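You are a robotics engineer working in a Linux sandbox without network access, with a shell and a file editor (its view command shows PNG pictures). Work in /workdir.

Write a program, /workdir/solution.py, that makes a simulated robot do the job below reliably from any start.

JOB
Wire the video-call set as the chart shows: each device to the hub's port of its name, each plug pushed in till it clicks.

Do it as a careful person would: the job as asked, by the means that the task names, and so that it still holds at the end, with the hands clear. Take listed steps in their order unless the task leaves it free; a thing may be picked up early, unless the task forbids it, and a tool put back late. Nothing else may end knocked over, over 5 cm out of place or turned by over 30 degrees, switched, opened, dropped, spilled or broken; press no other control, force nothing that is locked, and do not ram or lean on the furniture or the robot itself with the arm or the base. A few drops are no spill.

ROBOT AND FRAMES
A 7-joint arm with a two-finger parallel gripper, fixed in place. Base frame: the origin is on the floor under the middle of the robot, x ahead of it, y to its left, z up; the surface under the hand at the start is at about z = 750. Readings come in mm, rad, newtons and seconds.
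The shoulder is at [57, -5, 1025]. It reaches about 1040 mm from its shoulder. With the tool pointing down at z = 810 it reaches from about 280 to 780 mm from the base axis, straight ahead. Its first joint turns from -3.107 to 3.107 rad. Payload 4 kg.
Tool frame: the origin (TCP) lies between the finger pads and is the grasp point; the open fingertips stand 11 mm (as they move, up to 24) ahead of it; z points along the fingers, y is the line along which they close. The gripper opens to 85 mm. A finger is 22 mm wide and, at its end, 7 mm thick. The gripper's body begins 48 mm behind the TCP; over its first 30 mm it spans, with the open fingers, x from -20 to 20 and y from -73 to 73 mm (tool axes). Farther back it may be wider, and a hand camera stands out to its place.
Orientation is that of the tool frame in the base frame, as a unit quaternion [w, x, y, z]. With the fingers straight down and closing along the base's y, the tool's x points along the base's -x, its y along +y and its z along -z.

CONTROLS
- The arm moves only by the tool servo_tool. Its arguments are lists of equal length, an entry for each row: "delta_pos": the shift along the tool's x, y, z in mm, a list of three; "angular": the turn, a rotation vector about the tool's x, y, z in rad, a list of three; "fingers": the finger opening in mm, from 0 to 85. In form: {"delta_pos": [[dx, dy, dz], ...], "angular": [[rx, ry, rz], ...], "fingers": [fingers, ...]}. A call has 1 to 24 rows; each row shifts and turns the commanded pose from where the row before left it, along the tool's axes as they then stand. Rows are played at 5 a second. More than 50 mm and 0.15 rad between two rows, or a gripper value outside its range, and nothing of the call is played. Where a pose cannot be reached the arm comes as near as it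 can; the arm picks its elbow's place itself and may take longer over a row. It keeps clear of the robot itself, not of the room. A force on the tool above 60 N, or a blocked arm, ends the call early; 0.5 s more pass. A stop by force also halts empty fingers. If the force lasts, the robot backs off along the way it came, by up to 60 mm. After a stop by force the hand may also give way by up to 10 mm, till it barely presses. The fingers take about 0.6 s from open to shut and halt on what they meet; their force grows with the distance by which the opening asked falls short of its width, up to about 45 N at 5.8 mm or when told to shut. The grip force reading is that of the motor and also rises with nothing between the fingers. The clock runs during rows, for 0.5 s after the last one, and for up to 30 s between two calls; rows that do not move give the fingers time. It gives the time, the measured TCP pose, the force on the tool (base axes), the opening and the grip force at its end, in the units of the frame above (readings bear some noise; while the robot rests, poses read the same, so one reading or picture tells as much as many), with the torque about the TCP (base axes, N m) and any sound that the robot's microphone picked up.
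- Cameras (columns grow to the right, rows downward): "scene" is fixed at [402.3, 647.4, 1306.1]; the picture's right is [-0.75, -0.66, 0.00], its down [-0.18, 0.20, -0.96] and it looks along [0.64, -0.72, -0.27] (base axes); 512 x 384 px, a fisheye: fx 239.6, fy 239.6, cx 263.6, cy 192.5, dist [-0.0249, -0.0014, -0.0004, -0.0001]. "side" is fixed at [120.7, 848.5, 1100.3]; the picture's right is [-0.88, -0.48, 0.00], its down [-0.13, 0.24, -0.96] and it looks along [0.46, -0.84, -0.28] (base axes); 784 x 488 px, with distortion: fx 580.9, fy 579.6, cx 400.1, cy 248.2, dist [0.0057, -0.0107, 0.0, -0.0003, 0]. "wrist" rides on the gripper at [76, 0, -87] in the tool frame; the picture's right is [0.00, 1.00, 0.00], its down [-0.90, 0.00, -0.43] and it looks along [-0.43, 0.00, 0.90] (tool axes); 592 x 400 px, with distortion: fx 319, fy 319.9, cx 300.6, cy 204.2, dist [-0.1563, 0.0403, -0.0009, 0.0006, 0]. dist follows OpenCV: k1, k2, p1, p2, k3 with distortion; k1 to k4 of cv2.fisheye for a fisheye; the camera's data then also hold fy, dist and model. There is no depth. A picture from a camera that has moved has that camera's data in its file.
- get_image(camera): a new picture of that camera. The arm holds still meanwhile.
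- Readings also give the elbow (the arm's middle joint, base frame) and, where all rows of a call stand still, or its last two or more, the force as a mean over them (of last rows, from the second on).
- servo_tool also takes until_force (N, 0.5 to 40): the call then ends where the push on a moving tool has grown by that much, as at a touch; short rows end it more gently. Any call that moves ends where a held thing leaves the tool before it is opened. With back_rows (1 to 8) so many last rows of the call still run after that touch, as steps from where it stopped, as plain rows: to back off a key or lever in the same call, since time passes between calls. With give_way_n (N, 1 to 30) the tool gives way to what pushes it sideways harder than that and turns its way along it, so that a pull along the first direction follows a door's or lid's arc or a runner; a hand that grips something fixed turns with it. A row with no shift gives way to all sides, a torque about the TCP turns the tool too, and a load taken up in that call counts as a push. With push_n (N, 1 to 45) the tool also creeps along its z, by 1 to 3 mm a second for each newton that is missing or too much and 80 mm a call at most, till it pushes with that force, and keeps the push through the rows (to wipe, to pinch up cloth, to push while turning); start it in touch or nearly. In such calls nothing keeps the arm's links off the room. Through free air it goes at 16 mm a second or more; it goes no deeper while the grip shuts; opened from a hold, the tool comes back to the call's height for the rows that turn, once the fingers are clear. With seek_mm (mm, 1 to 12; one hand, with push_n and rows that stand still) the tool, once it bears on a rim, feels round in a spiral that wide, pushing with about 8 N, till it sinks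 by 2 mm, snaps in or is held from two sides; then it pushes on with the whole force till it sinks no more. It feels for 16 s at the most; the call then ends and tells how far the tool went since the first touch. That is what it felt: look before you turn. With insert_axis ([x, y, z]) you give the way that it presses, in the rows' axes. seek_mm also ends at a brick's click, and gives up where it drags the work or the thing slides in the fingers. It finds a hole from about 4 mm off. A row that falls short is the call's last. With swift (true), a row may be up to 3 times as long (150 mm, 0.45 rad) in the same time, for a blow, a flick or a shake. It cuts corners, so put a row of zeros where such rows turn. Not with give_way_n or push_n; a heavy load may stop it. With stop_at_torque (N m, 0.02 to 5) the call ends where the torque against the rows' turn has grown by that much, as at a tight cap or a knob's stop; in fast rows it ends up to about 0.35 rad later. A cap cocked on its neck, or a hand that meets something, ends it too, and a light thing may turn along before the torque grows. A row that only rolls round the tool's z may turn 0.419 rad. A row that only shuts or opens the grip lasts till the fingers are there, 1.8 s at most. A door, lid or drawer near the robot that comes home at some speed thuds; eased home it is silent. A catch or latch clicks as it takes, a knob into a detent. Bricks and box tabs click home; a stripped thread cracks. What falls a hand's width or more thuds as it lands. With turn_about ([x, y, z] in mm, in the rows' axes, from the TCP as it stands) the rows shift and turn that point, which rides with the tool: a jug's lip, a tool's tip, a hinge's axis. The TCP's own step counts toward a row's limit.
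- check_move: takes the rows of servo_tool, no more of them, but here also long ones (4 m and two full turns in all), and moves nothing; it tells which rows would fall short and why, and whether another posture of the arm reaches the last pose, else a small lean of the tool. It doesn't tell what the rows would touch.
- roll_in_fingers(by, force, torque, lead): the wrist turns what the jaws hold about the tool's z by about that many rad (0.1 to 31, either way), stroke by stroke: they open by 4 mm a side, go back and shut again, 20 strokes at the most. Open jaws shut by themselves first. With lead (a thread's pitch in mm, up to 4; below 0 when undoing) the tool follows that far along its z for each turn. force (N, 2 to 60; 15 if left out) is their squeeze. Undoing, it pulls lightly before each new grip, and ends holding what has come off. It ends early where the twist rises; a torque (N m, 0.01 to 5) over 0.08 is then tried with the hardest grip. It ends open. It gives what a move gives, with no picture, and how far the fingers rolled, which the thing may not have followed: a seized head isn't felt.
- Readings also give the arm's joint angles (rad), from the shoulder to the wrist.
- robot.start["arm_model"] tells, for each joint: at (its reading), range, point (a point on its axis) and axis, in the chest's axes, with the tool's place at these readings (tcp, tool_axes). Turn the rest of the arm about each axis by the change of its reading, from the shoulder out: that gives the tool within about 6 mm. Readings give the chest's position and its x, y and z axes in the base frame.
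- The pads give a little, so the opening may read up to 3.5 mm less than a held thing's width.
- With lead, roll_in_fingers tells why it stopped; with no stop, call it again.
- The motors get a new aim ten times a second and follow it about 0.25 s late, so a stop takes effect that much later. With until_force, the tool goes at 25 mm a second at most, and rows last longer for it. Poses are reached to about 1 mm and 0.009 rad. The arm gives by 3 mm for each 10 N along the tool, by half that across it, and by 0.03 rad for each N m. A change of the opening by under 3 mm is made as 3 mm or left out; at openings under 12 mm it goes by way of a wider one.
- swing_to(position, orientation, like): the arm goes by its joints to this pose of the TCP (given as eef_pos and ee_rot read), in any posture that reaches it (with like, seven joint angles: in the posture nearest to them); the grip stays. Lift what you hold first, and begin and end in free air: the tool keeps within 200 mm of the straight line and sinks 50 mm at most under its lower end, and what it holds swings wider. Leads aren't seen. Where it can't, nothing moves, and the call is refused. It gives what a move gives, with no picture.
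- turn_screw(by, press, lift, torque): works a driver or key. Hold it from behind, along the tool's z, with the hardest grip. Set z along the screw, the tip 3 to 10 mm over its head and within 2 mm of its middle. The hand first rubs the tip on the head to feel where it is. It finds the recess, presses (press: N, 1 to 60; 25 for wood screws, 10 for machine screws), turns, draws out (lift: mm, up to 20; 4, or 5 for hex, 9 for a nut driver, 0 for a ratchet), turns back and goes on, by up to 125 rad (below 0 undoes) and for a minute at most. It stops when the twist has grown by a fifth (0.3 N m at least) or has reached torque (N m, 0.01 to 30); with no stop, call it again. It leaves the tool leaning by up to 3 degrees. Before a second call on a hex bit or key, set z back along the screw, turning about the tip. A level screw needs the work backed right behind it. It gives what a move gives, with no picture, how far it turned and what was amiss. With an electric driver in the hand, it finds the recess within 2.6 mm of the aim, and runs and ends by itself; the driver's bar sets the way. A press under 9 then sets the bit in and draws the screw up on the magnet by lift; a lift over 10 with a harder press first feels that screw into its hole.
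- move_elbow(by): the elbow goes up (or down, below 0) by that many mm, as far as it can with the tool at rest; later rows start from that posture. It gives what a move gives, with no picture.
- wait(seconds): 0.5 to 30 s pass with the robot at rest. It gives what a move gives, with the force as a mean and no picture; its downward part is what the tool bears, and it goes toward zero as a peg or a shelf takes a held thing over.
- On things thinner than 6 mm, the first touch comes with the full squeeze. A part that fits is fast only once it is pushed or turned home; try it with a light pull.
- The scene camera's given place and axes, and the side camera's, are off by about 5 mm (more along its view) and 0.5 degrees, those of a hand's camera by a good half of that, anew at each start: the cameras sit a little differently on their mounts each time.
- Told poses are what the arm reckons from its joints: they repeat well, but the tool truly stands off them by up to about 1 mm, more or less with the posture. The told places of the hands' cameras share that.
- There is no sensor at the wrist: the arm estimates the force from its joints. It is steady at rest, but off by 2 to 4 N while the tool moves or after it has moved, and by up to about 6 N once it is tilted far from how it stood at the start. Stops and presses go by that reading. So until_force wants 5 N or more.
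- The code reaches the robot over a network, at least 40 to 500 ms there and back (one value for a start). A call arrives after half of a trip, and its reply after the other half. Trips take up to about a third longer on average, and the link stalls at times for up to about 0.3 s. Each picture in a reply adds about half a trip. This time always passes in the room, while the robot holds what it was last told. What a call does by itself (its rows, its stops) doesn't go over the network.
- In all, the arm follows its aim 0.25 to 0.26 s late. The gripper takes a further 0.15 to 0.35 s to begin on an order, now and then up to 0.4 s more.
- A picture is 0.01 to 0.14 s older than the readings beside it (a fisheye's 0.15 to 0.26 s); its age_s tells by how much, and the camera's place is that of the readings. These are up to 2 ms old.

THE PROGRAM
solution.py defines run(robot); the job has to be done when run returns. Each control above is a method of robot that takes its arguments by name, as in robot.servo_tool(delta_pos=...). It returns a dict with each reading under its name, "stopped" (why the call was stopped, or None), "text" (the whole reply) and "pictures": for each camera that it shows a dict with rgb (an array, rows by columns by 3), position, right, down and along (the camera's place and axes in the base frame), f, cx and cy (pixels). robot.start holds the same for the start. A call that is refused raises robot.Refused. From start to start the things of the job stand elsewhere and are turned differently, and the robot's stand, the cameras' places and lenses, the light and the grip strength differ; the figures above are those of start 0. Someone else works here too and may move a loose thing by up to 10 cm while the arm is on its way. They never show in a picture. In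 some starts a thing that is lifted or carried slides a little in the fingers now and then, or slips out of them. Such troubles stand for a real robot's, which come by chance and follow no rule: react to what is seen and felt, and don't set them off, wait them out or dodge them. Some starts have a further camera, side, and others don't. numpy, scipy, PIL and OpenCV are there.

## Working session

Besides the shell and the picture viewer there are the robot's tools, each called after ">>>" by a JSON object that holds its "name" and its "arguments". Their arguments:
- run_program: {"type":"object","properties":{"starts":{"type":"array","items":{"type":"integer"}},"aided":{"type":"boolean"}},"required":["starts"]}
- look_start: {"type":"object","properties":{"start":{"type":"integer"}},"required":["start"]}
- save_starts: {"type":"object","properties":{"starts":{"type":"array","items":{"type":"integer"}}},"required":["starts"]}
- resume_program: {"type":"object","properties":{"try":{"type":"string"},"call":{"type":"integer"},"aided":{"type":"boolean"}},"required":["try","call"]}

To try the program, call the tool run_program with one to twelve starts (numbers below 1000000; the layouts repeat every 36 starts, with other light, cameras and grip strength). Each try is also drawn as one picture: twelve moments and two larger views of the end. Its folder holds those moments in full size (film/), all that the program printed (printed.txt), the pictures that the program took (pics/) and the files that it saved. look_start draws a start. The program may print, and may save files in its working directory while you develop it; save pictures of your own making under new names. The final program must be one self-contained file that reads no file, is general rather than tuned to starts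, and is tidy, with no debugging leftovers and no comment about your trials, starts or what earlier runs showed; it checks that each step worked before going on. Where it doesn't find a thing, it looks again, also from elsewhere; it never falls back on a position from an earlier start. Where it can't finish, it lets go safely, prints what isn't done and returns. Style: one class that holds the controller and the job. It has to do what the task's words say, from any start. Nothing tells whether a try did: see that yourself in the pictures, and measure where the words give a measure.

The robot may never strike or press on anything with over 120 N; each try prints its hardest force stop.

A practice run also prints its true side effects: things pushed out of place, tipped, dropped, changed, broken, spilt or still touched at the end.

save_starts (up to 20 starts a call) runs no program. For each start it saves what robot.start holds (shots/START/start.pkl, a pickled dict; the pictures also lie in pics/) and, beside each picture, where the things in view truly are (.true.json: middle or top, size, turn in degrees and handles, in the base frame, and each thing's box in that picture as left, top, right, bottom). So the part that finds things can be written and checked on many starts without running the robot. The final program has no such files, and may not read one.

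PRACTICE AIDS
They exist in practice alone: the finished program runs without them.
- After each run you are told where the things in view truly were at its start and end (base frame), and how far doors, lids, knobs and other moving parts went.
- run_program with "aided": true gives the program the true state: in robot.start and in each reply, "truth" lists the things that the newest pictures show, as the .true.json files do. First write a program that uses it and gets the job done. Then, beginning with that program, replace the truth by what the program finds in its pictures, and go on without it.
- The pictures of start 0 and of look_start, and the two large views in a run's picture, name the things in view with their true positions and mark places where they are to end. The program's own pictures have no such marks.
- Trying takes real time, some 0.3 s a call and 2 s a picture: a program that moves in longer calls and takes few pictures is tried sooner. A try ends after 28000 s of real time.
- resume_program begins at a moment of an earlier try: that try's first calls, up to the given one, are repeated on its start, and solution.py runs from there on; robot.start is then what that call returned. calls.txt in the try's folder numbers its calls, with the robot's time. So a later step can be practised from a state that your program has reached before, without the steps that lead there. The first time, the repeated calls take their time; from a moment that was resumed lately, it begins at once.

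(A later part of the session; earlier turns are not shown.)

```bash
cd /workdir && sed -n 860,1290p solution.py
```

```text
                             like=[turn, 0.4, 0.0, 1.5, 0.0, 1.2, -turn])
                self.aim = self.tool()
                return

    def rise(self):
        """Takes the empty hand up, out of reach of the leads, and unwinds the arm.

        Where a cable holds on to a finger, the hand comes down a little and turns to and fro.
        Where the arm is in its own way, the hand turns and goes on upright, in front of the robot."""
        way = np.copysign(1, self.reading["joint angles"][6])
        for turn in way * np.array([0.0, 1.2, -2.4, 2.4, -1.2]):
            self.aim = self.tool()
            x, y, z = self.aim[:3, 3]
            if z > TABLE + 190:
                break
            with suppress(Setback):
                if turn:
                    lower = shifted(self.aim, (0, 0, min(0, TABLE + 80 - z) if self.entangled else 0))
                    self.move(lower, lower @ frame(yaw=turn), within=8, until_force=PULL)
            top = shifted(self.aim, (0, 0, TABLE + 210 - self.aim[2, 3]))
            if turn and not self.entangled:
                top = hand((max(x, 450), y, TABLE + 210), heading(self.aim))
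            with suppress(Setback):
                self.travel(self.passable(top), within=8, **(dict(until_force=10) if self.entangled else {}))
        self.aim, self.entangled = self.tool(), False
        self.unwind()

    def brace(self):
        """Lowers the elbow to the side, so that more than one wrist joint bears a level push."""
        for _ in range(5):
            tool = self.tool()
            forearm = self.wrist(tool) - self.reading["elbow"]
            hinge = np.cross(forearm, tool[:3, 2])
            if abs(hinge @ tool[:3, 1]) < 0.75 * np.linalg.norm(hinge):
                return
            self.command("move_elbow", by=-30)

    def look(self):
        """A view from the hand's camera."""
        reply = self.robot.get_image(camera="wrist")
        if reply.get("heard"):
            self.heard.append(str(reply["heard"]))
        return self.view_of(reply["pictures"]["wrist"], self.reading["finger_gap"])

    def view_of(self, picture, gap):
        rgb = np.asarray(picture["rgb"], np.float32)
        view = Record(rgb=rgb, grey=rgb.mean(2), told=camera_pose(picture), dist=picture["dist"],
                      focal=np.array([picture["f"], picture["fy"]]),
                      centre=np.array([picture["cx"], picture["cy"]]), bloom=self.bloom)
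        view.pose = view.told @ self.mount
        view.free = np.ones(rgb.shape[:2], np.float32)
        for block in finger_blocks(gap):
            pixels = project(view, block, self.camera @ self.mount)
            cv2.fillConvexPoly(view.free, cv2.convexHull(np.round(pixels).astype(np.int32)), 0.0)
        view.free = cv2.erode(view.free, np.ones((13, 13)))
        if self.rail is not None:
            view.hues = hues(rgb / table_colour(view, self.rail))
        return view

    def eye_at(self, target, distance, yaw=0.0, tilt=0.45, roll=0.0, above=0.0):
        """The tool pose that sees a point from so far, that many rad above the picture's middle."""
        pose = hand((0, 0, 0), yaw, tilt, roll)
        seen = carry(pose @ self.camera, distance * np.array([0, -np.sin(above), np.cos(above)]))
        return shifted(pose, np.asarray(target) - seen)

    # --------------------------------------------------------------------------------------------- the rail
    def find_rail(self):
        self.unwind()
        for y in (100, 300, -100, 200, 0):
            self.move(hand((500, y, 980), tilt=0.7), rest=1)
            rough, score = spot_rail(self.look())
            if score < 1.5:
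                continue
            self.move(self.eye_at(rough[:3, 3], 290, heading(rough), 0.55, above=0.25), rest=1)
            view = self.look()
            rough, score = spot_rail(view)
            if score > 2.0:
                self.rail, agreeing = fit_rail(view, rough, LOOSE_RAIL)
                if agreeing > 100:
                    return
        raise Setback("the hub isn't to be seen")

    def calibrate(self):
        """Looks at the ports from several sides and fits the rail's pose and the camera's mount."""
        views = []
        for y, yaw, tilt, roll in ((260, 0.5, 0.9, 0.0), (200, -0.1, 0.6, -0.3), (60, -0.5, 0.8, 0.0),
                                   (0, 0.0, 0.45, 0.0), (-60, 0.5, 0.8, 0.0), (-200, 0.1, 0.6, 0.3),
                                   (-260, -0.5, 0.9, 0.0)):
            options = [self.eye_at(carry(self.rail, (0, y, 0)), 215, heading(self.rail) + yaw,
                                   tilt * less, roll, 0.25) for less in (1.0, 0.85, 0.7, 0.55)]
            pose = next((pose for pose in options if self.slack(pose) > 0), None)
            if pose is not None:
                self.move(pose, rest=2)
                views.append(self.look())
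        self.fit_mount(views)

    def fit_mount(self, views):
        found = []
        for view in views:
            seen, agreeing = fit_rail(view, self.rail, LOOSE_RAIL, (7, 4, 2.5, 1.5))
            if agreeing > 50:
                found.append((view, plate_edges(view, seen, 1.5)))
        if len(found) < 4:
            raise Setback("the ports are not seen well enough")
        level = frame((*self.rail[:2, 3], TABLE + PORT_HEIGHT), heading(self.rail))

        def misfit(steps):
            mount, rail, *wobbles = map(nudge, steps[:-1].reshape(-1, 6))
            return steps[-1] + np.concatenate(
                [plate_misfit(view, edges, level @ rail, view.told @ mount @ wobble)
                 for (view, edges), wobble in zip(found, wobbles)])

        spread = np.r_[3, 3, 5, [0.004] * 3, 10, 10, 1.5, 1e-3, 5e-4, 0.05,
                       np.tile([0.3] * 3 + [0.001] * 3, len(found)), 0.5]
        steps = np.zeros(len(spread))
        for scale in (4.0, 1.0, 0.5):
            steps = solve(misfit, steps, spread, scale)
        self.mount, self.rail = nudge(steps[:6]), level @ nudge(steps[6:12])
        self.bloom += steps[-1]
        self.calibrated = True

    # ------------------------------------------------------------------------------------------ plugging in
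    def on_table(self, at, yaw=0.0, height=0.0):
        """A pose in the base frame from a place of the top view."""
        return self.rail @ frame((*at, height - PORT_HEIGHT), yaw)

    def place(self, pose=None):
        """The place of a pose, or of the hand, in the top view."""
        return carry(np.linalg.inv(self.rail), (self.aim if pose is None else pose)[:3, 3])[:2]

    def before_port(self, port, kind, depth, rail=None):
        """The pose of a plug whose tip is that deep in the port."""
        return (self.rail if rail is None else rail) @ frame((depth - kind.tip - kind.length / 2, port, 0))

    def tilt_for(self, plug, goals):
        """A tilt of the tool with which it can take the plug and bring it to these poses, or None."""
        lying = self.on_table(plug.at, plug.yaw, plug.kind.height / 2)
        for tilt in (0.6, 0.7, 0.5, 0.8, 0.42, 0.34):
            grasp = plug_grasp(plug.kind, tilt)
            above = [shifted(lying @ grasp, (0, 0, up)) for up in (0, 10, 20, 30, 60)]
            if (min(map(self.slack, above + [goal @ grasp for goal in goals])) > 2
                    and all(self.clear(pose, plug.kind.width + 10) for pose in above)):
                return tilt
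        return None

    def grasp_tilt(self, plug, port):
        """A tilt of the tool with which it can both take the plug and push it home, or None."""
        return self.tilt_for(plug, [self.before_port(port, plug.kind, depth)
                                    for depth in (-45, plug.kind.tip + 28)])

    def look_from_the_side(self, lying):
        """A list with a slanting view of a plug, which shows how high it lies, if the arm gets one."""
        poses = [self.eye_at(lying[:3, 3], 200, heading(lying), tilt, roll, 0.15)
                 for tilt in (0.45, 0.7, 0.2) for roll in (0.6, -0.6)]
        poses = [pose for pose in poses if self.slack(pose) > 10 and self.clear(pose, 60.0)]
        if not poses:
            return []
        roomy = [pose for pose in poses
                 if self.shoulder[0] + 140 < self.wrist(pose)[0] < self.rail[0, 3] - 40]
        self.travel(max((roomy or poses)[:2], key=lambda pose: pose[0, 2]), rest=2)
        return [self.look()]

    def inspect(self, plug, grasp):
        """Brings the hand over a plug. Gives the plug's pose as seen from close by, less its roll."""
        kind = plug.kind
        lying = self.on_table(plug.at, plug.yaw, kind.height / 2)
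        aside = self.look_from_the_side(lying)
        self.travel(shifted(lying @ grasp, (0, 0, 70)), shifted(lying @ grasp, (0, 0, 30)), rest=2)
        view = self.look()
        at, yaw, score = match_plug(top_view([view], self.rail, False)[0][plug.colour], kind, plug.at)
        lying, (share,) = fit_plug([view], plug.colour, self.on_table(at, yaw, kind.height / 2), LYING)
        if aside:
            raised, agreement = fit_raised_plug([view, *aside], plug.colour, lying)
            dip = -np.arcsin(raised[2, 0])
            if agreement > 0.55 and (abs(dip) > 0.04 or raised[2, 3] > lying[2, 3] + 2):
                dip *= np.interp(abs(dip), (0.02, 0.14), (0.2, 1.0))
                lying, share = frame(raised[:3, 3], heading(raised), dip), agreement
        if score < 0.5 or share < 0.4 or abs(wrapped(yaw - plug.yaw)) > 0.35:
            raise Setback(f"the {plug.colour} plug isn't where it was")
        return lying

    def take_plug(self, plug, tilt):
        """Grasps a plug that lies on the table. Gives its pose in the tool's frame."""
        kind, grasp = plug.kind, plug_grasp(plug.kind, tilt)
        self.fingers = kind.width + 10
        lying = self.inspect(plug, grasp)
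        for level in np.linspace(0, np.arcsin(lying[2, 0]), 4):
            pose = lying @ frame(pitch=level) @ grasp
            pose = shifted(pose, (0, 0, max(0, TABLE + 0.3 - carry(pose, hand_points(0))[:, 2].min())))
            if self.slack(shifted(pose, (0, 0, 14))) > 0 and self.clear(pose, self.fingers):
                break
        self.move(shifted(pose, (0, 0, 14)), pose, step=15, rest=1)
        planned = np.linalg.inv(pose) @ lying
        error = between(planned, np.linalg.inv(self.tool()) @ lying)
        held = planned @ nudge(error * [1, 0, 1, 0, 1, 0])
        self.grip(0)
        if not -1.4 < self.reading["finger_gap"] - kind.width < 1.5:
            if abs(self.reading["finger_gap"] - kind.height) < 1.4:
                self.lay_flat(kind, held)
            raise Setback(f"the {plug.colour} plug isn't gripped by its sides")
        return held

    def lay_flat(self, kind, held):
        """Rolls a plug that was gripped on its edge to one side, or next time the other, and lets go."""
        plug, gap = self.aim @ held, kind.height + 10
        plug = self.on_table((-175, self.place(plug)[1]), wrapped(heading(plug) - heading(self.rail)) / 2)
        self.tried["roll"] += 1
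        for roll in (-1) ** self.tried["roll"] * np.array([1.1, 0.95, 0.8, -1.1, -0.95, -0.8]):
            rolled = plug @ frame(roll=roll) @ np.linalg.inv(held)
            rolled = shifted(rolled, (0, 0, TABLE + 5 - carry(rolled, hand_points(gap))[:, 2].min()))
            if self.slack(rolled) > 4 and self.clear(rolled, gap) and rolled[:3, 2] @ self.rail[:3, 0] > -0.2:
                self.way_back, self.entangled = [shifted(self.aim, (0, 0, up)) for up in (50, 2)], True
                self.travel(self.way_back[0], shifted(rolled, (0, 0, 20)), rolled, step=20, until_force=PULL)
                self.let_go(gap)
                return

    def holds(self, kind):
        return self.reading["finger_gap"] > kind.width - 3.5

    def line_up(self, colour, held, port, back):
        """Draws a held plug back by so much and brings it before a port.

        Gives its pose in the hand and the rail's pose, as seen."""
        kind, grasp = KINDS[colour], np.linalg.inv(held)
        self.way_back = [shifted(self.aim, (0, 0, 2))]
        start = self.aim @ held @ frame((-back, 0, 0))
        x, y = self.place(start)
        raised = self.on_table((min(x, -70), y), heading(start) - heading(self.rail), PORT_HEIGHT + 30)
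        over = shifted(self.before_port(port, kind, -35), (0, 0, 30))
        lifted = [self.passable(shifted(start @ grasp, (0, 0, up))) for up in (8, 20)]
        self.travel(*lifted, step=15, rest=0, within=5)
        self.way_back[:0] = [raised @ grasp, self.aim]
        self.travel(raised @ grasp, over @ grasp, self.before_port(port, kind, -22) @ grasp, step=25, rest=2)
        self.way_back[:0] = [self.aim, over @ grasp]
        if not self.holds(kind):
            raise Setback(f"the {colour} plug slipped out of the fingers")
        view = self.look()
        tool = view.told @ np.linalg.inv(self.camera)
        seen, (share,) = fit_plug([view], colour, tool @ held, IN_HAND)
        near = frame((0, port, 0))
        rail, agreeing = fit_rail(view, self.rail, NEAR_RAIL, (5, 2.5, 1.5), near)
        if share < (0.25 if colour == "white" else 0.4):
            raise Setback(f"the {colour} plug has moved in the fingers")
        return np.linalg.inv(tool) @ seen, rail if agreeing > 15 else self.rail

    def depth(self, kind, held, port, rail):
        """Where the held plug's tip is, seen from the mouth of the port."""
        tip = carry(np.linalg.inv(rail) @ self.tool() @ held, (kind.length / 2 + kind.tip, 0, 0))
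        return tip - [0, port, 0]

    def insert(self, kind, held, port, rail):
        """Feels for the port with the plug's tip and pushes the plug in where it gives."""
        grasp, stops = np.linalg.inv(held), []
        for side, up in PROBES:
            before, inside = (self.before_port(port, kind, depth, rail) @ frame((0, side, up)) @ grasp
                              for depth in (-5, 8))
            self.move(before, step=12, rest=2, within=0.8)
            self.idle = self.force()
            self.play([inside], step=3, until_force=7)
            tip = self.depth(kind, held, port, rail)
            stops.append(tip[0])
            entered = stops[-1] > min(0.6, min(stops) + 1.5)
            pressed = entered and self.holds(kind) and self.press(kind, held, port, rail)
            if pressed or not self.holds(kind):
                return
            self.aim = self.tool()
            self.move(shifted(self.aim, -rail[:3, 0] * (self.depth(kind, held, port, rail)[0] + 6)), step=8)
        raise Setback("the plug doesn't find the port")

    def press(self, kind, held, port, rail, firmly=False):
        """Pushes straight along the port with a rising force, until the plug clicks.

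        Unless it is to push firmly, it allows more force only as the plug goes in. The aim makes up
        for how the arm gives. Tells whether the plug got well into the port."""
        self.aim = start = self.tool()
        axes, ahead, turn, push = rail[:3, :3], np.zeros(3), np.zeros(3), 0.0
        depth = first = self.depth(kind, held, port, rail)[0]
        while ahead[0] < 42 and depth < kind.tip + 4 and not self.clicked():
            if push > (50 if firmly else 34 if depth > kind.tip - 6 else 25 if depth > first + 0.7 else 16):
                break
            force = (self.force() - self.idle) @ axes
            more = np.clip((54 - push) * 0.35, 1.0, 4.0 if push > 5 else 6.0)
            ahead += [more, 0.12 * force[1], 0.12 * force[2] + 0.18 * more]
            turn -= 0.8 * between(start @ held, self.tool() @ held)[3:]
            pose = shifted(start, axes @ ahead) @ held @ nudge(np.r_[0, 0, 0, turn]) @ np.linalg.inv(held)
            ran = self.play([pose], step=3, rest=2)
            depth, push = self.depth(kind, held, port, rail)[0], -(self.force() - self.idle) @ axes[:, 0]
            if not ran:
                break
        self.play([shifted(self.tool(), -axes[:, 0] * 0.05 * push)], step=8, rest=1)
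        return self.clicked() or depth > kind.tip - 6

    def clicked(self):
        return any("snap" in sound or "click" in sound for sound in self.heard)

    def let_go(self, opening, back=45.0):
        """Opens the fingers and draws them back along the tool."""
        self.way_back = []
        self.grip(opening)
        self.aim = self.tool()
        self.move(self.passable(self.aim @ frame((0, 0, -back))), step=25, rest=1)

    def seat(self, colour, port):
        """How far the plug in a port stands out (None with no plug), and the rail's pose, as seen."""
        kind, view = KINDS[colour], self.look()
        near = frame((0, port, 0))
        rail, _ = fit_rail(view, self.rail, NEAR_RAIL, (5, 2.5, 1.5), near)
        guesses = [self.before_port(port, kind, kind.tip - out, rail) for out in (0, 4, 8)]
        fits = [fit_plug([view], colour, guess, SEATED, (5, 3, 2)) for guess in guesses]
        pose, (share,) = max(fits, key=lambda fit: fit[1][0])
        out = -between(guesses[0], pose)[0]
        return out if share > 0.3 else None, rail

    def plug_in(self, plug, port, tilt, back):
        held, rail = self.line_up(plug.colour, self.take_plug(plug, tilt), port, back)
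        self.heard.clear()
        self.insert(plug.kind, held, port, rail)
        self.let_go(plug.kind.width + 10)
        self.make_fast(plug.colour, port, self.clicked())
        self.tried.clear()
        self.spent.clear()
        self.blind = self.fruitless = 0

    def face_port(self, kind, port):
        """Brings the open hand to where its camera sees the plug in a port from close by."""
        tilt = self.grasp_tilt(Record(at=(-100, port), yaw=0.0, kind=kind), port) or 0.6
        pose = self.before_port(port, kind, kind.tip) @ plug_grasp(kind, tilt)
        self.fingers = kind.width + 10
        self.travel(self.passable(pose @ frame((0, 0, -45))), rest=2)

    def push_home(self, kind, port, out, rail):
        """Pushes a plug that stands out of its port from behind, where the fingers cannot slide."""
        plug = self.before_port(port, kind, kind.tip - out, rail)
        grasp = max((sleeve_grasp(kind, tilt) for tilt in (0.9, 0.8, 0.7, 0.6, 0.5, 0.4)),
                    key=lambda grasp: min(15, *(self.slack(plug @ frame(by) @ grasp)
                                                for by in ((35, 0, 0), (-12, 0, 35)))))
        self.fingers = 16.0
        self.move(plug @ frame((-12, 0, 35)) @ grasp, step=15, rest=1)
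        self.brace()
        self.heard.clear()
        for lower in (1.0, 4.0, -2.0):
            self.move(plug @ frame((-2.5, 0, -lower)) @ grasp, step=15, rest=2, within=1.0)
            self.idle = self.force()
            self.grip(0)
            if self.reading["finger_gap"] > 3.5:
                self.press(kind, np.linalg.inv(grasp) @ frame((0, 0, lower)), port, rail, firmly=True)
                break
            self.grip(16.0)
        self.let_go(16.0, 35.0)
        self.face_port(kind, port)

    def make_fast(self, colour, port, clicked):
        """Makes sure that a plug in its port is home, with a harder push if need be."""
        for attempt in range(4):
            out, rail = self.seat(colour, port)
            if out is None and not clicked:
                self.home.discard(port)
                raise Setback(f"the {colour} plug isn't in its port")
            self.home.add(port)
            if out is None or out < (2.0 if clicked or attempt else -9):
                return
            if attempt < 3:
                self.push_home(KINDS[colour], port, out, rail)
                clicked = self.clicked()
        raise Setback(f"the {colour} plug doesn't click")

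    def check_plugs(self, ports):
        """Looks at these plugs again from close by and pushes home any that has come out a little."""
        colours = {port: row[1] for row in CHART for port in row[2:]}
        for port in sorted(ports, reverse=bool(self.place()[1] > 0)):
            if np.abs(self.reading["joint angles"][2::2]).max() > 2.2:
                self.rise()
            self.face_port(KINDS[colours[port]], port)
            out, _ = self.seat(colours[port], port)
            if out is None or out > 2.0:
                self.make_fast(colours[port], port, False)
            self.checked.add(port)

    # ---------------------------------------------------------------------------------------- moving a lead
    def leaning(self, pinch, grasp):
        """The tool's pose for a pinched cable, leant about the cable if the reach asks for it."""
        for lean in sorted(np.arange(-0.7, 0.71, 0.05), key=abs):
            tool = pinch @ grasp
            axis = carry(tool, (1, 0, 0)) - tool[:3, 3]
            axis = np.r_[axis[:2] / np.linalg.norm(axis[:2]), 0]
            turn = frame(pinch[:3, 3]) @ nudge(np.r_[0, 0, 0, lean * axis]) @ frame(-pinch[:3, 3])
            if self.slack(turn @ tool) > 4 and self.clear(turn @ tool, 0.0):
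                return turn @ tool
        return None

    def cable_moves(self, along, stations):
        """The tool's poses that pinch a cable at the first station and take it through the others.

        A station is a place, a yaw and a height; the cable runs at the given yaw at the first."""
        frames = [self.on_table(*station) for station in stations]
        turned = stations[-1][1] - stations[0][1]
        for tilt in (0.0, 0.25, -0.25, 0.45, -0.45):
            for yaw in sorted(wrapped(along + np.array([0, np.pi])), key=lambda y: abs(y + turned / 2 - 0.2)):
                grasp = cable_grasp(yaw - stations[0][1], tilt)
                first = frames[0] @ grasp
                if (max(abs(yaw), abs(yaw + turned)) > 2.4 or self.slack(first) < 4
                        or self.slack(shifted(first, (0, 0, 35))) < 0 or not self.clear(first, 16.0)):
                    continue
                poses = [self.leaning(pinch, grasp) for pinch in frames[1:]]
                if all(pose is not None for pose in poses):
                    return [first] + poses
        return None

    def pinch(self, lead, index, pose):
        """Takes a lead's cable at one of its points."""
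        at, along = cable_frame(lead.cable, index)
        self.spent.append(at)
        self.fingers = 30.0
        self.travel(self.passable(shifted(pose, (0, 0, 80))), shifted(pose, (0, 0, 35)), rest=2)
        image = top_view([self.look()], self.rail, False)[0][lead.colour]
        shifts = np.arange(-8, 8.1, 0.5)[:, None] * unit(along + np.pi / 2)
        stretch = lead.cable[max(index - 3, 0):index + 4]
        shown = ndimage.gaussian_filter1d(read(image, stretch + shifts[:, None]).mean(1), 2.0)
        shift = shifts[np.argmax(shown)]
        if shown.max() < 0.25:
            raise Setback(f"the {lead.colour} lead isn't where it was")
        deeper = 0.3 if overhang(at) < 20 else 4 + 1.3 * sag(at)
        pose = shifted(pose, self.rail[:3, :2] @ shift - [0, 0, deeper])
        self.fingers = 15.0
        self.move(shifted(pose, (0, 0, 18)), shifted(pose, (0, 0, 8)), step=12, rest=2)
        self.play([pose], step=5, rest=1)
        self.entangled = True
        self.grip(0)
        if not 0.1 < self.reading["finger_gap"] < 4.0:
            raise Setback(f"the {lead.colour} cable isn't between the fingers, or not alone")
```

```bash
cd /workdir && sed -n 1290,1670p solution.py
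```

```text
    def shift_lead(self, lead, index, poses, pause, goal):
        """Pinches a lead, takes it through the poses and lets go. It rests at one, to stop swinging.

        As long as the lead may catch on another, the arm stops at a light pull."""
        self.pinch(lead, index, poses[0])
        self.aim = self.tool()
        self.way_back = [shifted(poses[0], (0, 0, 8))]
        self.spent.append(goal)
        self.travel(*poses[1:min(pause, 7)], step=24, rest=0, until_force=PULL)
        self.travel(*poses[min(pause - 1, 7):pause], step=24, rest=4)
        if self.reading["finger_gap"] < 0.1:
            raise Setback(f"the {lead.colour} lead slipped out of the fingers")
        self.way_back = [poses[-1]]
        self.travel(*poses[pause:], step=22)
        self.let_go(18.0, 55.0)

    def draw_by_plug(self, plug, tilt, goals):
        """Takes a plug through the poses, with its lead trailing, and lets go."""
        self.spent += [plug.at, self.place(goals[-1])]
        grasp = np.linalg.inv(self.take_plug(plug, tilt))
        self.travel(*(goal @ grasp for goal in goals), step=24, until_force=PULL)
        self.let_go(plug.kind.width + 10)

    # --------------------------------------------------------------------------------------------- planning
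    def survey(self, places):
        """Looks at the table from above these places and finds the leads that aren't done."""
        self.rise()
        self.fingers, views = OPEN, []
        if self.place()[1] > 0:
            places = places[::-1]
        aside, tilt = VIEWPOINTS[self.blind % len(VIEWPOINTS)]
        for y in places:
            target = carry(self.rail, (-145, y + aside, -PORT_HEIGHT))
            self.travel(self.passable(self.eye_at(target, 380, tilt=tilt, above=0.14)))
            views.append(self.look())
        self.unwind()
        return self.read_scene(views)

    def read_scene(self, views):
        maps, seen = top_view(views, self.rail)
        maps["white"][(overhang(PLAN) > -3) & (maps["white"] < 0.55)] = 0
        fixed = np.zeros(seen.shape, np.float32)
        for port in self.home:
            cv2.polylines(fixed, [cells([(0, port), (-42, port)])], False, 1.0, 16)
        plugs = [plug for plug in find_plugs(maps) if plug.at[0] < -22 or abs(plug.yaw) > 0.6]
        leads = [lead for colour in KINDS for lead in
                 self.leads_of(colour, [plug for plug in plugs if plug.colour == colour], maps, views)]
        return Record(maps=maps, seen=seen, fixed=fixed, leads=leads, lenient=self.blind > 2)

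    def leads_of(self, colour, plugs, maps, views):
        """Joins the loose plugs of one colour to each other, or to the ends that are home."""
        rows = [row for row in CHART if row[1] == colour]
        free = [row for row in rows if self.home.isdisjoint(row[2:])]
        begun = [Record(row=row, port=port, at=self.seen_at(views, (-40, port, 0))) for row in rows
                 for port in row[2:] if port in self.home and not self.home.issuperset(row[2:])]
        unfinished = len(free) + len(begun)
        loose, single, leads = plugs[:unfinished + len(free)], [], []
        while loose:
            plug = loose.pop(0)
            others = loose + [other for other, _ in single]
            cable, end = trace(maps, plug, [rear(other) for other in others] + [one.at for one in begun])
            if end is None:
                single.append((plug, cable))
            elif end < len(others):
                loose = [other for other in loose if other is not others[end]]
                single = [entry for entry in single if entry[0] is not others[end]]
                leads.append(make_lead([plug, others[end]], cable, free))
            else:
                socket = begun.pop(end - len(others))
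                leads.append(make_lead([plug], cable, [socket.row], socket.port))
        for socket in begun:
            found = hidden_plug(maps, colour, socket.at)
            near = [entry for entry in single if found and np.linalg.norm(entry[0].at - found[0].at) < 30]
            if single and not free:
                near = single
            if near or found:
                plug, cable = near[0] if near else found
                single = [entry for entry in single if entry[0] is not plug]
                leads.append(make_lead([plug], cable, [socket.row], socket.port))
        if len(single) == 2 and len(leads) == unfinished - 1 and count_loose(leads) < len(free):
            (one, first), (other, second) = single
            leads.append(make_lead([one, other], joined(first, second), free))
        else:
            leads += [make_lead([plug], cable, free) for plug, cable in single]
        if len(views) > 1 and count_loose(leads) < len(free):
            wired = [follow(maps, colour, self.seen_at(views, (-40, port, 0)), np.pi)
                     for row in rows for port in row[2:] if self.home.issuperset(row[2:])]
            found = hidden_lead(maps, colour, wired + [lead.course for lead in leads])
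            leads += [make_lead(*found, free)] if found else []
        return leads

    def seen_at(self, views, point):
        """Where a raised point of the rail's frame shows in the top view."""
        eye = min((carry(np.linalg.inv(self.rail), view.pose[:3, 3]) for view in views),
                  key=lambda eye: abs(eye[1] - point[1]))
        return (eye + (point - eye) * (eye[2] + PORT_HEIGHT - 4) / (eye[2] - point[2]))[:2]

    def repeats(self, places):
        """How often the fingers have been at each of these places to no avail."""
        return sum((np.linalg.norm(places - place, axis=-1) < 12).astype(float) for place in self.spent)

    def pluggable(self, scene, plug, port, turn=1.6):
        """The act that takes this plug from where it lies into the port, or None."""
        if abs(plug.yaw) > turn or overhang(plug.at) > -15 or not lies_free(scene, plug):
            return None
        tilt, back = self.grasp_tilt(plug, port), 0 if tip_is_free(scene, plug) else 25
        return None if tilt is None else partial(self.plug_in, plug, port, tilt, back)

    def second_plug_steps(self, scene, lead):
        """Ways to go on with a lead that has one end home."""
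        row, (plug,) = lead.rows[0], lead.plugs
        port = sum(row[2:]) - lead.anchor
        act = self.pluggable(scene, plug, port, 2.0)
        if act is not None:
            yield Step(0.0, "plug", lead, row, act)
        if dangles(lead):
            yield from self.drag_steps(scene, lead, 0.0)
        else:
            yield from self.tug_steps(scene, lead, row, 1.0, port)

    def tug_steps(self, scene, lead, row, cost, port=None):
        """A way to lay a lead's first plug in a free place, by the cable just behind it."""
        plug, room = lead.plugs[0], room_round(scene, lead)
        indices = [i for i in range(3, min(len(lead.cable) - 2, 44)) if can_pinch(scene, lead, i)]
        spots = patch(np.arange(-210.0, -69, 10), np.arange(-400.0, 401, 10))
        for index in sorted(indices, key=lambda i: i + 4 * self.repeats(lead.cable[i]))[:16:5]:
            at, along = cable_frame(lead.cable, index)
            behind = 5 * index + RELIEF + plug.kind.length / 2
            way = 0 if port is None else np.sign(port - lead.anchor)
            start, lift, options = float(wrapped(along + np.pi)), 35 + 2.5 * index, []
            wanted = (0.0, -0.45, 0.45) if port is None else way * np.array([0.5, 0.8, 1.1])
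            for yaw in np.unique(np.clip(wanted, start - TWIST, start + TWIST)):
                grips, apart = spots - behind * unit(yaw), np.linalg.norm(spots - plug.at, axis=1)
                rating = (crowding(room, plug.kind, spots, yaw) + apart / 200 + 5 * (apart < 25)
                          + np.maximum(overhang(grips) + 15, 0) / 10 + self.repeats(grips))
                if port is None:
                    rating += abs(yaw) + np.maximum(np.abs(spots[:, 1]) - 300, 0) / 100
                else:
                    pull = np.linalg.norm(grips - [-90, lead.anchor], axis=1) + 5 * index
                    side = (spots[:, 1] - lead.anchor) * way
                    rating += 9 * (pull > min(CABLE, 5 * len(lead.cable)) - 90)
                    rating += np.abs(side - 40 - 100 * abs(yaw)) / 80
                options += [(rating[k], grips[k], spots[k], yaw) for k in np.argsort(rating)[:8]]
            for rating, grip, spot, yaw in sorted(options, key=lambda option: option[0]):
                poses = self.cable_moves(along, [
                    (at, start, 0), (at + 25 * unit(along), start, lift), (grip + 35 * unit(yaw), yaw, lift),
                    (grip + 10 * unit(yaw), yaw, 15), (grip, yaw, 7)])
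                landed = Record(at=spot, yaw=yaw, kind=plug.kind)
                if poses is not None and (port is None or self.grasp_tilt(landed, port) is not None):
                    act = partial(self.shift_lead, lead, index, poses, 3, grip)
                    yield Step(cost + rating, "tug", lead, row, act)
                    return

    def first_plug_steps(self, scene, lead, row):
        """Ways to plug in one end of a loose lead from where it lies."""
        plugs, ports = right_first(lead), sorted(row[2:])
        for k in (0, 1) if len(plugs) == 2 else ():
            plug, other, port = plugs[k], plugs[1 - k], ports[k]
            strain = first_plug_strain(other.at, port, ports[1 - k])
            act = self.pluggable(scene, plug, port) if strain < 8 else None
            if act is not None:
                hindered = self.pluggable(scene, other, ports[1 - k]) is None
                awkward = strain > 2.5 or abs(other.yaw) > 1.2
                yield Step(2 + strain + 3.5 * awkward + 1.5 * hindered + 0.7 * (not tip_is_free(scene, plug)),
                           "plug", lead, row, act)

    def carry_steps(self, scene, lead, row):
        """A way to lift a loose lead by its middle and lay it down before its ports."""
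        kind, ports, whole = lead.plugs[0].kind, sorted(row[2:]), len(lead.plugs) == 2
        middle = (len(lead.cable) - 1) / 2 if whole else CABLE / 10
        indices = [i for i in range(int(middle) - 12, min(int(middle) + 14, len(lead.cable) - 3))
                   if can_pinch(scene, lead, i)]
        indices.sort(key=lambda i: abs(i - middle) + 4 * self.repeats(lead.cable[i]))
        centre = np.mean([lead.cable[0], lead.cable[min(int(2 * middle), len(lead.cable) - 1)]], 0)
        if np.linalg.norm(centre - lead.cable[0]) > 60 and not whole:
            centre = lead.cable[0]
        centre = centre + 25 * np.mean([unit(plug.yaw) for plug in lead.plugs], 0)
        covered = any(plug.at[0] > -190 and min(other[2:]) - 20 < plug.at[1] < max(other[2:]) + 20
                      for plug in lead.plugs for other in CHART if self.home.issuperset(other[2:]))
        room = room_round(scene, lead)
        spots = patch(np.arange(-175.0, -69, 7.5), np.arange(-390.0, 391, 7.5))
        for index in indices[:16:4]:
            at, along = cable_frame(lead.cable, index)
            facing = max(wrapped(along + np.array([1, -1]) * np.pi / 2),
                         key=lambda yaw: unit(yaw) @ (lead.cable.mean(0) - at))
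            longer = 5 * (index - middle) * np.sign(np.sin(along - facing))
            options = []
            for yaw in (0.0, -0.3, 0.3):
                right, left = np.moveaxis(placed(np.array([(longer, -29), (-longer, 29)]), spots, yaw), 1, 0)
                strain = np.minimum(first_plug_strain(left, *ports), first_plug_strain(right, *ports[::-1]))
                rating = (crowding(room, kind, right, yaw) + crowding(room, kind, left, yaw) + 2 * abs(yaw)
                          + strain + np.abs(spots[:, 0] + 105) / 150 + self.repeats(spots)
                          + 3 * (np.linalg.norm(spots - centre, axis=1) < 25))
                options += [(rating[k], spots[k], yaw, (right[k], left[k])) for k in np.argsort(rating)[:25]]
            for rating, spot, yaw, landed in sorted(options, key=lambda option: option[0]):
                if any(self.grasp_tilt(Record(at=place, yaw=yaw, kind=kind), port) is None
                       for place, port in zip(landed, ports)):
                    continue
                stations, pause = carry_stations(at, facing, centre, covered, spot, yaw, abs(longer))
                poses = self.cable_moves(along, stations)
                if poses is not None:
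                    act = partial(self.shift_lead, lead, index, poses, pause, spot)
                    yield Step(3.5 + rating + abs(longer) / 25 + 2 * (not whole), "carry", lead, row, act)
                    return
                break

    def hoist_steps(self, scene, lead):
        """A way to lift a hanging lead by the end that is left and lay it along the table's front."""
        indices = [i for i in range(2, min(len(lead.cable) - 1, int(CABLE / 10)))
                   if overhang(lead.cable[i]) < 8 and can_pinch(scene, lead, i)]
        indices.sort(key=lambda i: abs(overhang(lead.cable[i]) + 15) + 30 * self.repeats(lead.cable[i]))
        room, spots = room_round(scene, lead), patch([-175.0], np.arange(-220.0, 221, 20))
        for index in indices[:12:3]:
            at, along = cable_frame(lead.cable, index)
            longer, options = CABLE / 2 - 5 * index, []
            for yaw in (-np.pi / 2, np.pi / 2):
                line = placed(patch(np.arange(-150, longer + 30, 20), [0]), spots - [15, 0], yaw)
                rating = (np.maximum(40 - read(room, line), 0).mean(1) / 10 + self.repeats(spots)
                          + np.abs(spots[:, 1] - at[1]) / 300)
                options.append((rating.min(), spots[np.argmin(rating)], yaw))
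            for rating, spot, yaw in sorted(options, key=lambda option: option[0]):
                facing = yaw + wrapped(along - np.pi)
                stations, pause = carry_stations(at, facing, at, False, spot, yaw, longer, -230)
                poses = self.cable_moves(along, stations)
                if poses is not None:
                    act = partial(self.shift_lead, lead, index, poses, pause, spot)
                    yield Step(6 + rating, "hoist", lead, None, act)
                    return

    def drag_steps(self, scene, lead, cost):
        """A way to draw a lead by any free point of its cable to more room, or back onto the table."""
        indices = [i for i in range(2, len(lead.cable) - 2) if can_pinch(scene, lead, i)]
        nearest, far = (-100, 140) if dangles(lead) else (-150, 100)
        spots = patch(nearest - np.arange(0.0, 76, 25), np.arange(-400.0, 401, 20))
        cramped = np.maximum(50 - read(room_round(scene, lead), spots), 0) / 20
        cramped += np.maximum(overhang(spots) + 25, 0) / 10 + self.repeats(spots)
        for index in sorted(indices, key=lambda i: i + 20 * self.repeats(lead.cable[i]))[::3]:
            at, along = cable_frame(lead.cable, index)
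            rating = cramped + np.abs(np.linalg.norm(spots - at, axis=1) - far) / 40
            if lead.anchor is not None:
                pull = np.linalg.norm(spots - [-40, lead.anchor], axis=1) + 5 * index
                rating += 9 * (pull > min(CABLE, 5 * len(lead.cable)) - 30)
            spot = spots[np.argmin(rating)]
            poses = self.cable_moves(along, [(at, 0, 0), (at, 0, 35), (spot, 0, 35), (spot, 0, 7)])
            if poses is not None and rating.min() < 9:
                act = partial(self.shift_lead, lead, index, poses, 3, spot)
                yield Step(cost + rating.min(), "drag", lead, None, act)
                return

    def draw_steps(self, scene, lead, plug):
        """Ways to draw a loose lead out by one of its plugs, along the front of the table."""
        if overhang(plug.at) > -15 or not lies_free(scene, plug):
            return
        room, low = room_round(scene, lead), plug.kind.height / 2 + 2
        for way in (-1, 1):
            spots, yaw = patch([-200.0], plug.at[1] + way * np.arange(120, 301, 20)), way * 1.3
            rating = (crowding(room, plug.kind, spots, yaw) + self.repeats(spots) + self.repeats(plug.at)
                      + (300 - np.abs(spots[:, 1] - plug.at[1])) / 120 + abs(wrapped(yaw - plug.yaw)))
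            for k in np.argsort(rating):
                goals = [self.on_table(plug.at, plug.yaw, low + 15),
                         self.on_table((-200, plug.at[1] + 60 * way), yaw, low + 25),
                         self.on_table(spots[k], yaw, low + 25), self.on_table(spots[k], yaw, low)]
                tilt = self.tilt_for(plug, goals)
                if tilt is not None and rating[k] < 9 and abs(spots[k, 1]) < 470:
                    act = partial(self.draw_by_plug, plug, tilt, goals)
                    yield Step(9 + rating[k], "draw", lead, None, act)
                    break

    def last_resorts(self, scene, lead):
        """Ways to get a lead out of a place where the usual steps don't serve."""
        loose = lead.anchor is None
        ports = [(row, port) for row in lead.rows for port in row[2:] if port != lead.anchor]
        for plug, cable in zip(lead.plugs, (lead.cable, lead.cable[::-1])):
            row, port = min(ports, key=lambda entry: abs(entry[1] - plug.at[1]))
            act = self.pluggable(scene, plug, port, 2.8)
            if act is not None:
                yield Step((18 if loose else 3) + abs(plug.yaw), "plug", lead, row, act)
            if loose:
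                plugs = sorted(lead.plugs, key=lambda other: other is not plug)
                yield from self.tug_steps(scene, make_lead(plugs, cable, lead.rows), None, 10.0)
                yield from self.draw_steps(scene, lead, plug)
        yield from self.drag_steps(scene, lead, 13.0 if loose else 8.0)

    def loose_lead_steps(self, scene, lead, rows, resorts):
        """Ways to begin with a loose lead. Those on top come first, and tangles are undone early.

        Of two leads of one colour, each is best wired on the side where it lies."""
        others = [other for other in scene.leads if other is not lead]
        under = np.array([lies_over(scene.maps, other, lead) for other in others if touches(other, lead)])
        to_plug = np.interp(under, (-0.5, -0.2, 0.2, 0.6), (-1, 2, 2, 7)).sum()
        to_carry = np.interp(under, (-0.5, 0.2, 0.6), (-1.5, -1, 7)).sum()
        covering = [(plug.at[1], 0.3 + 2.0 * lies_badly(other, others) + 3.0 * (abs(plug.yaw) > 2.0))
                    for other in others for plug in other.plugs]
        twins = [other.course[:, 1].mean() - lead.course[:, 1].mean()
                 for other in others if other.colour == lead.colour and other.anchor is None]
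        for row in rows:
            extra = abs(row[3]) / 150 + sum(cost for y, cost in covering if min(row[2:]) < y < max(row[2:]))
            extra += 6 * any(aside * row[2] > 0 for aside in twins)
            yield from dearer(self.first_plug_steps(scene, lead, row), extra + to_plug)
            yield from dearer(self.carry_steps(scene, lead, row), extra + to_carry)
        if resorts and trails_off(lead):
            yield from self.hoist_steps(scene, lead)
        if resorts:
            extra = max(to_plug, 0) / 2 + 4 * (not lies_badly(lead, others))
            yield from dearer(self.last_resorts(scene, lead), extra)

    def steps(self, scene, only):
        """All the ways to get on with the job, or only with one row, from what the survey shows."""
        for lead in scene.leads:
            rows = [row for row in lead.rows if only in (None, row)]
            if rows and lead.anchor is None:
                yield from self.loose_lead_steps(scene, lead, rows, only is None)
            elif rows:
                yield from self.second_plug_steps(scene, lead)
                yield from self.last_resorts(scene, lead)

    def advance(self, row):
        """Looks and takes the best step. Gives the chart's row if its lead is still to be finished."""
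        self.checked.clear()
        self.fruitless += 1
        if self.fruitless % 4 == 0:
            self.rise()
            self.check_plugs([port for _, _, *ports in CHART for port in ports
                              if port in self.home and not self.home.issuperset(ports)])
        scene = self.survey([-345, -115, 115, 345] if row is None else [np.mean(row[2:])])
        steps = [step._replace(cost=step.cost + 1.5 * self.tried[step.name, step.lead.colour])
                 for step in self.steps(scene, row)]
        steps.sort(key=lambda step: step.cost)
        if not steps or (row is not None and steps[0].cost > 8):
            self.blind += row is None
            raise Setback("there is no good way to go on from this view")
        step = steps[0]
        self.tried[step.name, step.lead.colour] += 1
        step.take()
        return None if step.row is None or self.home.issuperset(step.row[2:]) else step.row

    def withdraw(self):
        """Puts down what the hand holds and takes the hand up from the table."""
        self.aim = self.tool()
        with suppress(Setback):
            if self.way_back and self.fingers == 0 and self.reading["finger_gap"] > 0.1:
                self.travel(*self.way_back, step=20)
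        self.aim, self.way_back = self.tool(), []
        with suppress(Setback):
            if self.fingers == 0:
                self.grip(min(max(self.reading["finger_gap"] + 10, 16), OPEN))
            self.aim = self.tool()
            self.play([self.aim @ frame((0, 0, -40))], step=25)
        self.rise()

    def wire(self):
        """Does the job, step by step, and prints what is left undone."""
        row = None
        for count in range(ROUNDS):
            hopeful = self.blind < 2 * len(VIEWPOINTS) and count < ROUNDS - 3
            try:
                if not self.calibrated:
                    self.find_rail()
                    self.calibrate()
                elif len(self.home) < len(PORTS) and hopeful:
                    row = self.advance(row)
                else:
                    self.check_plugs(self.home - self.checked)
                    break
            except (Setback, ValueError, LookupError, cv2.error) as trouble:
                print(f"Looking again, since {trouble}.")
                self.withdraw()
                row = None
        self.withdraw()
        left = [name for name, _, *ports in CHART if not self.checked.issuperset(ports)]
        print(f"Not done or not checked: {', '.join(left)}." if left else "All six leads are wired.")


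def run(robot):
    WiringJob(robot).wire()
```

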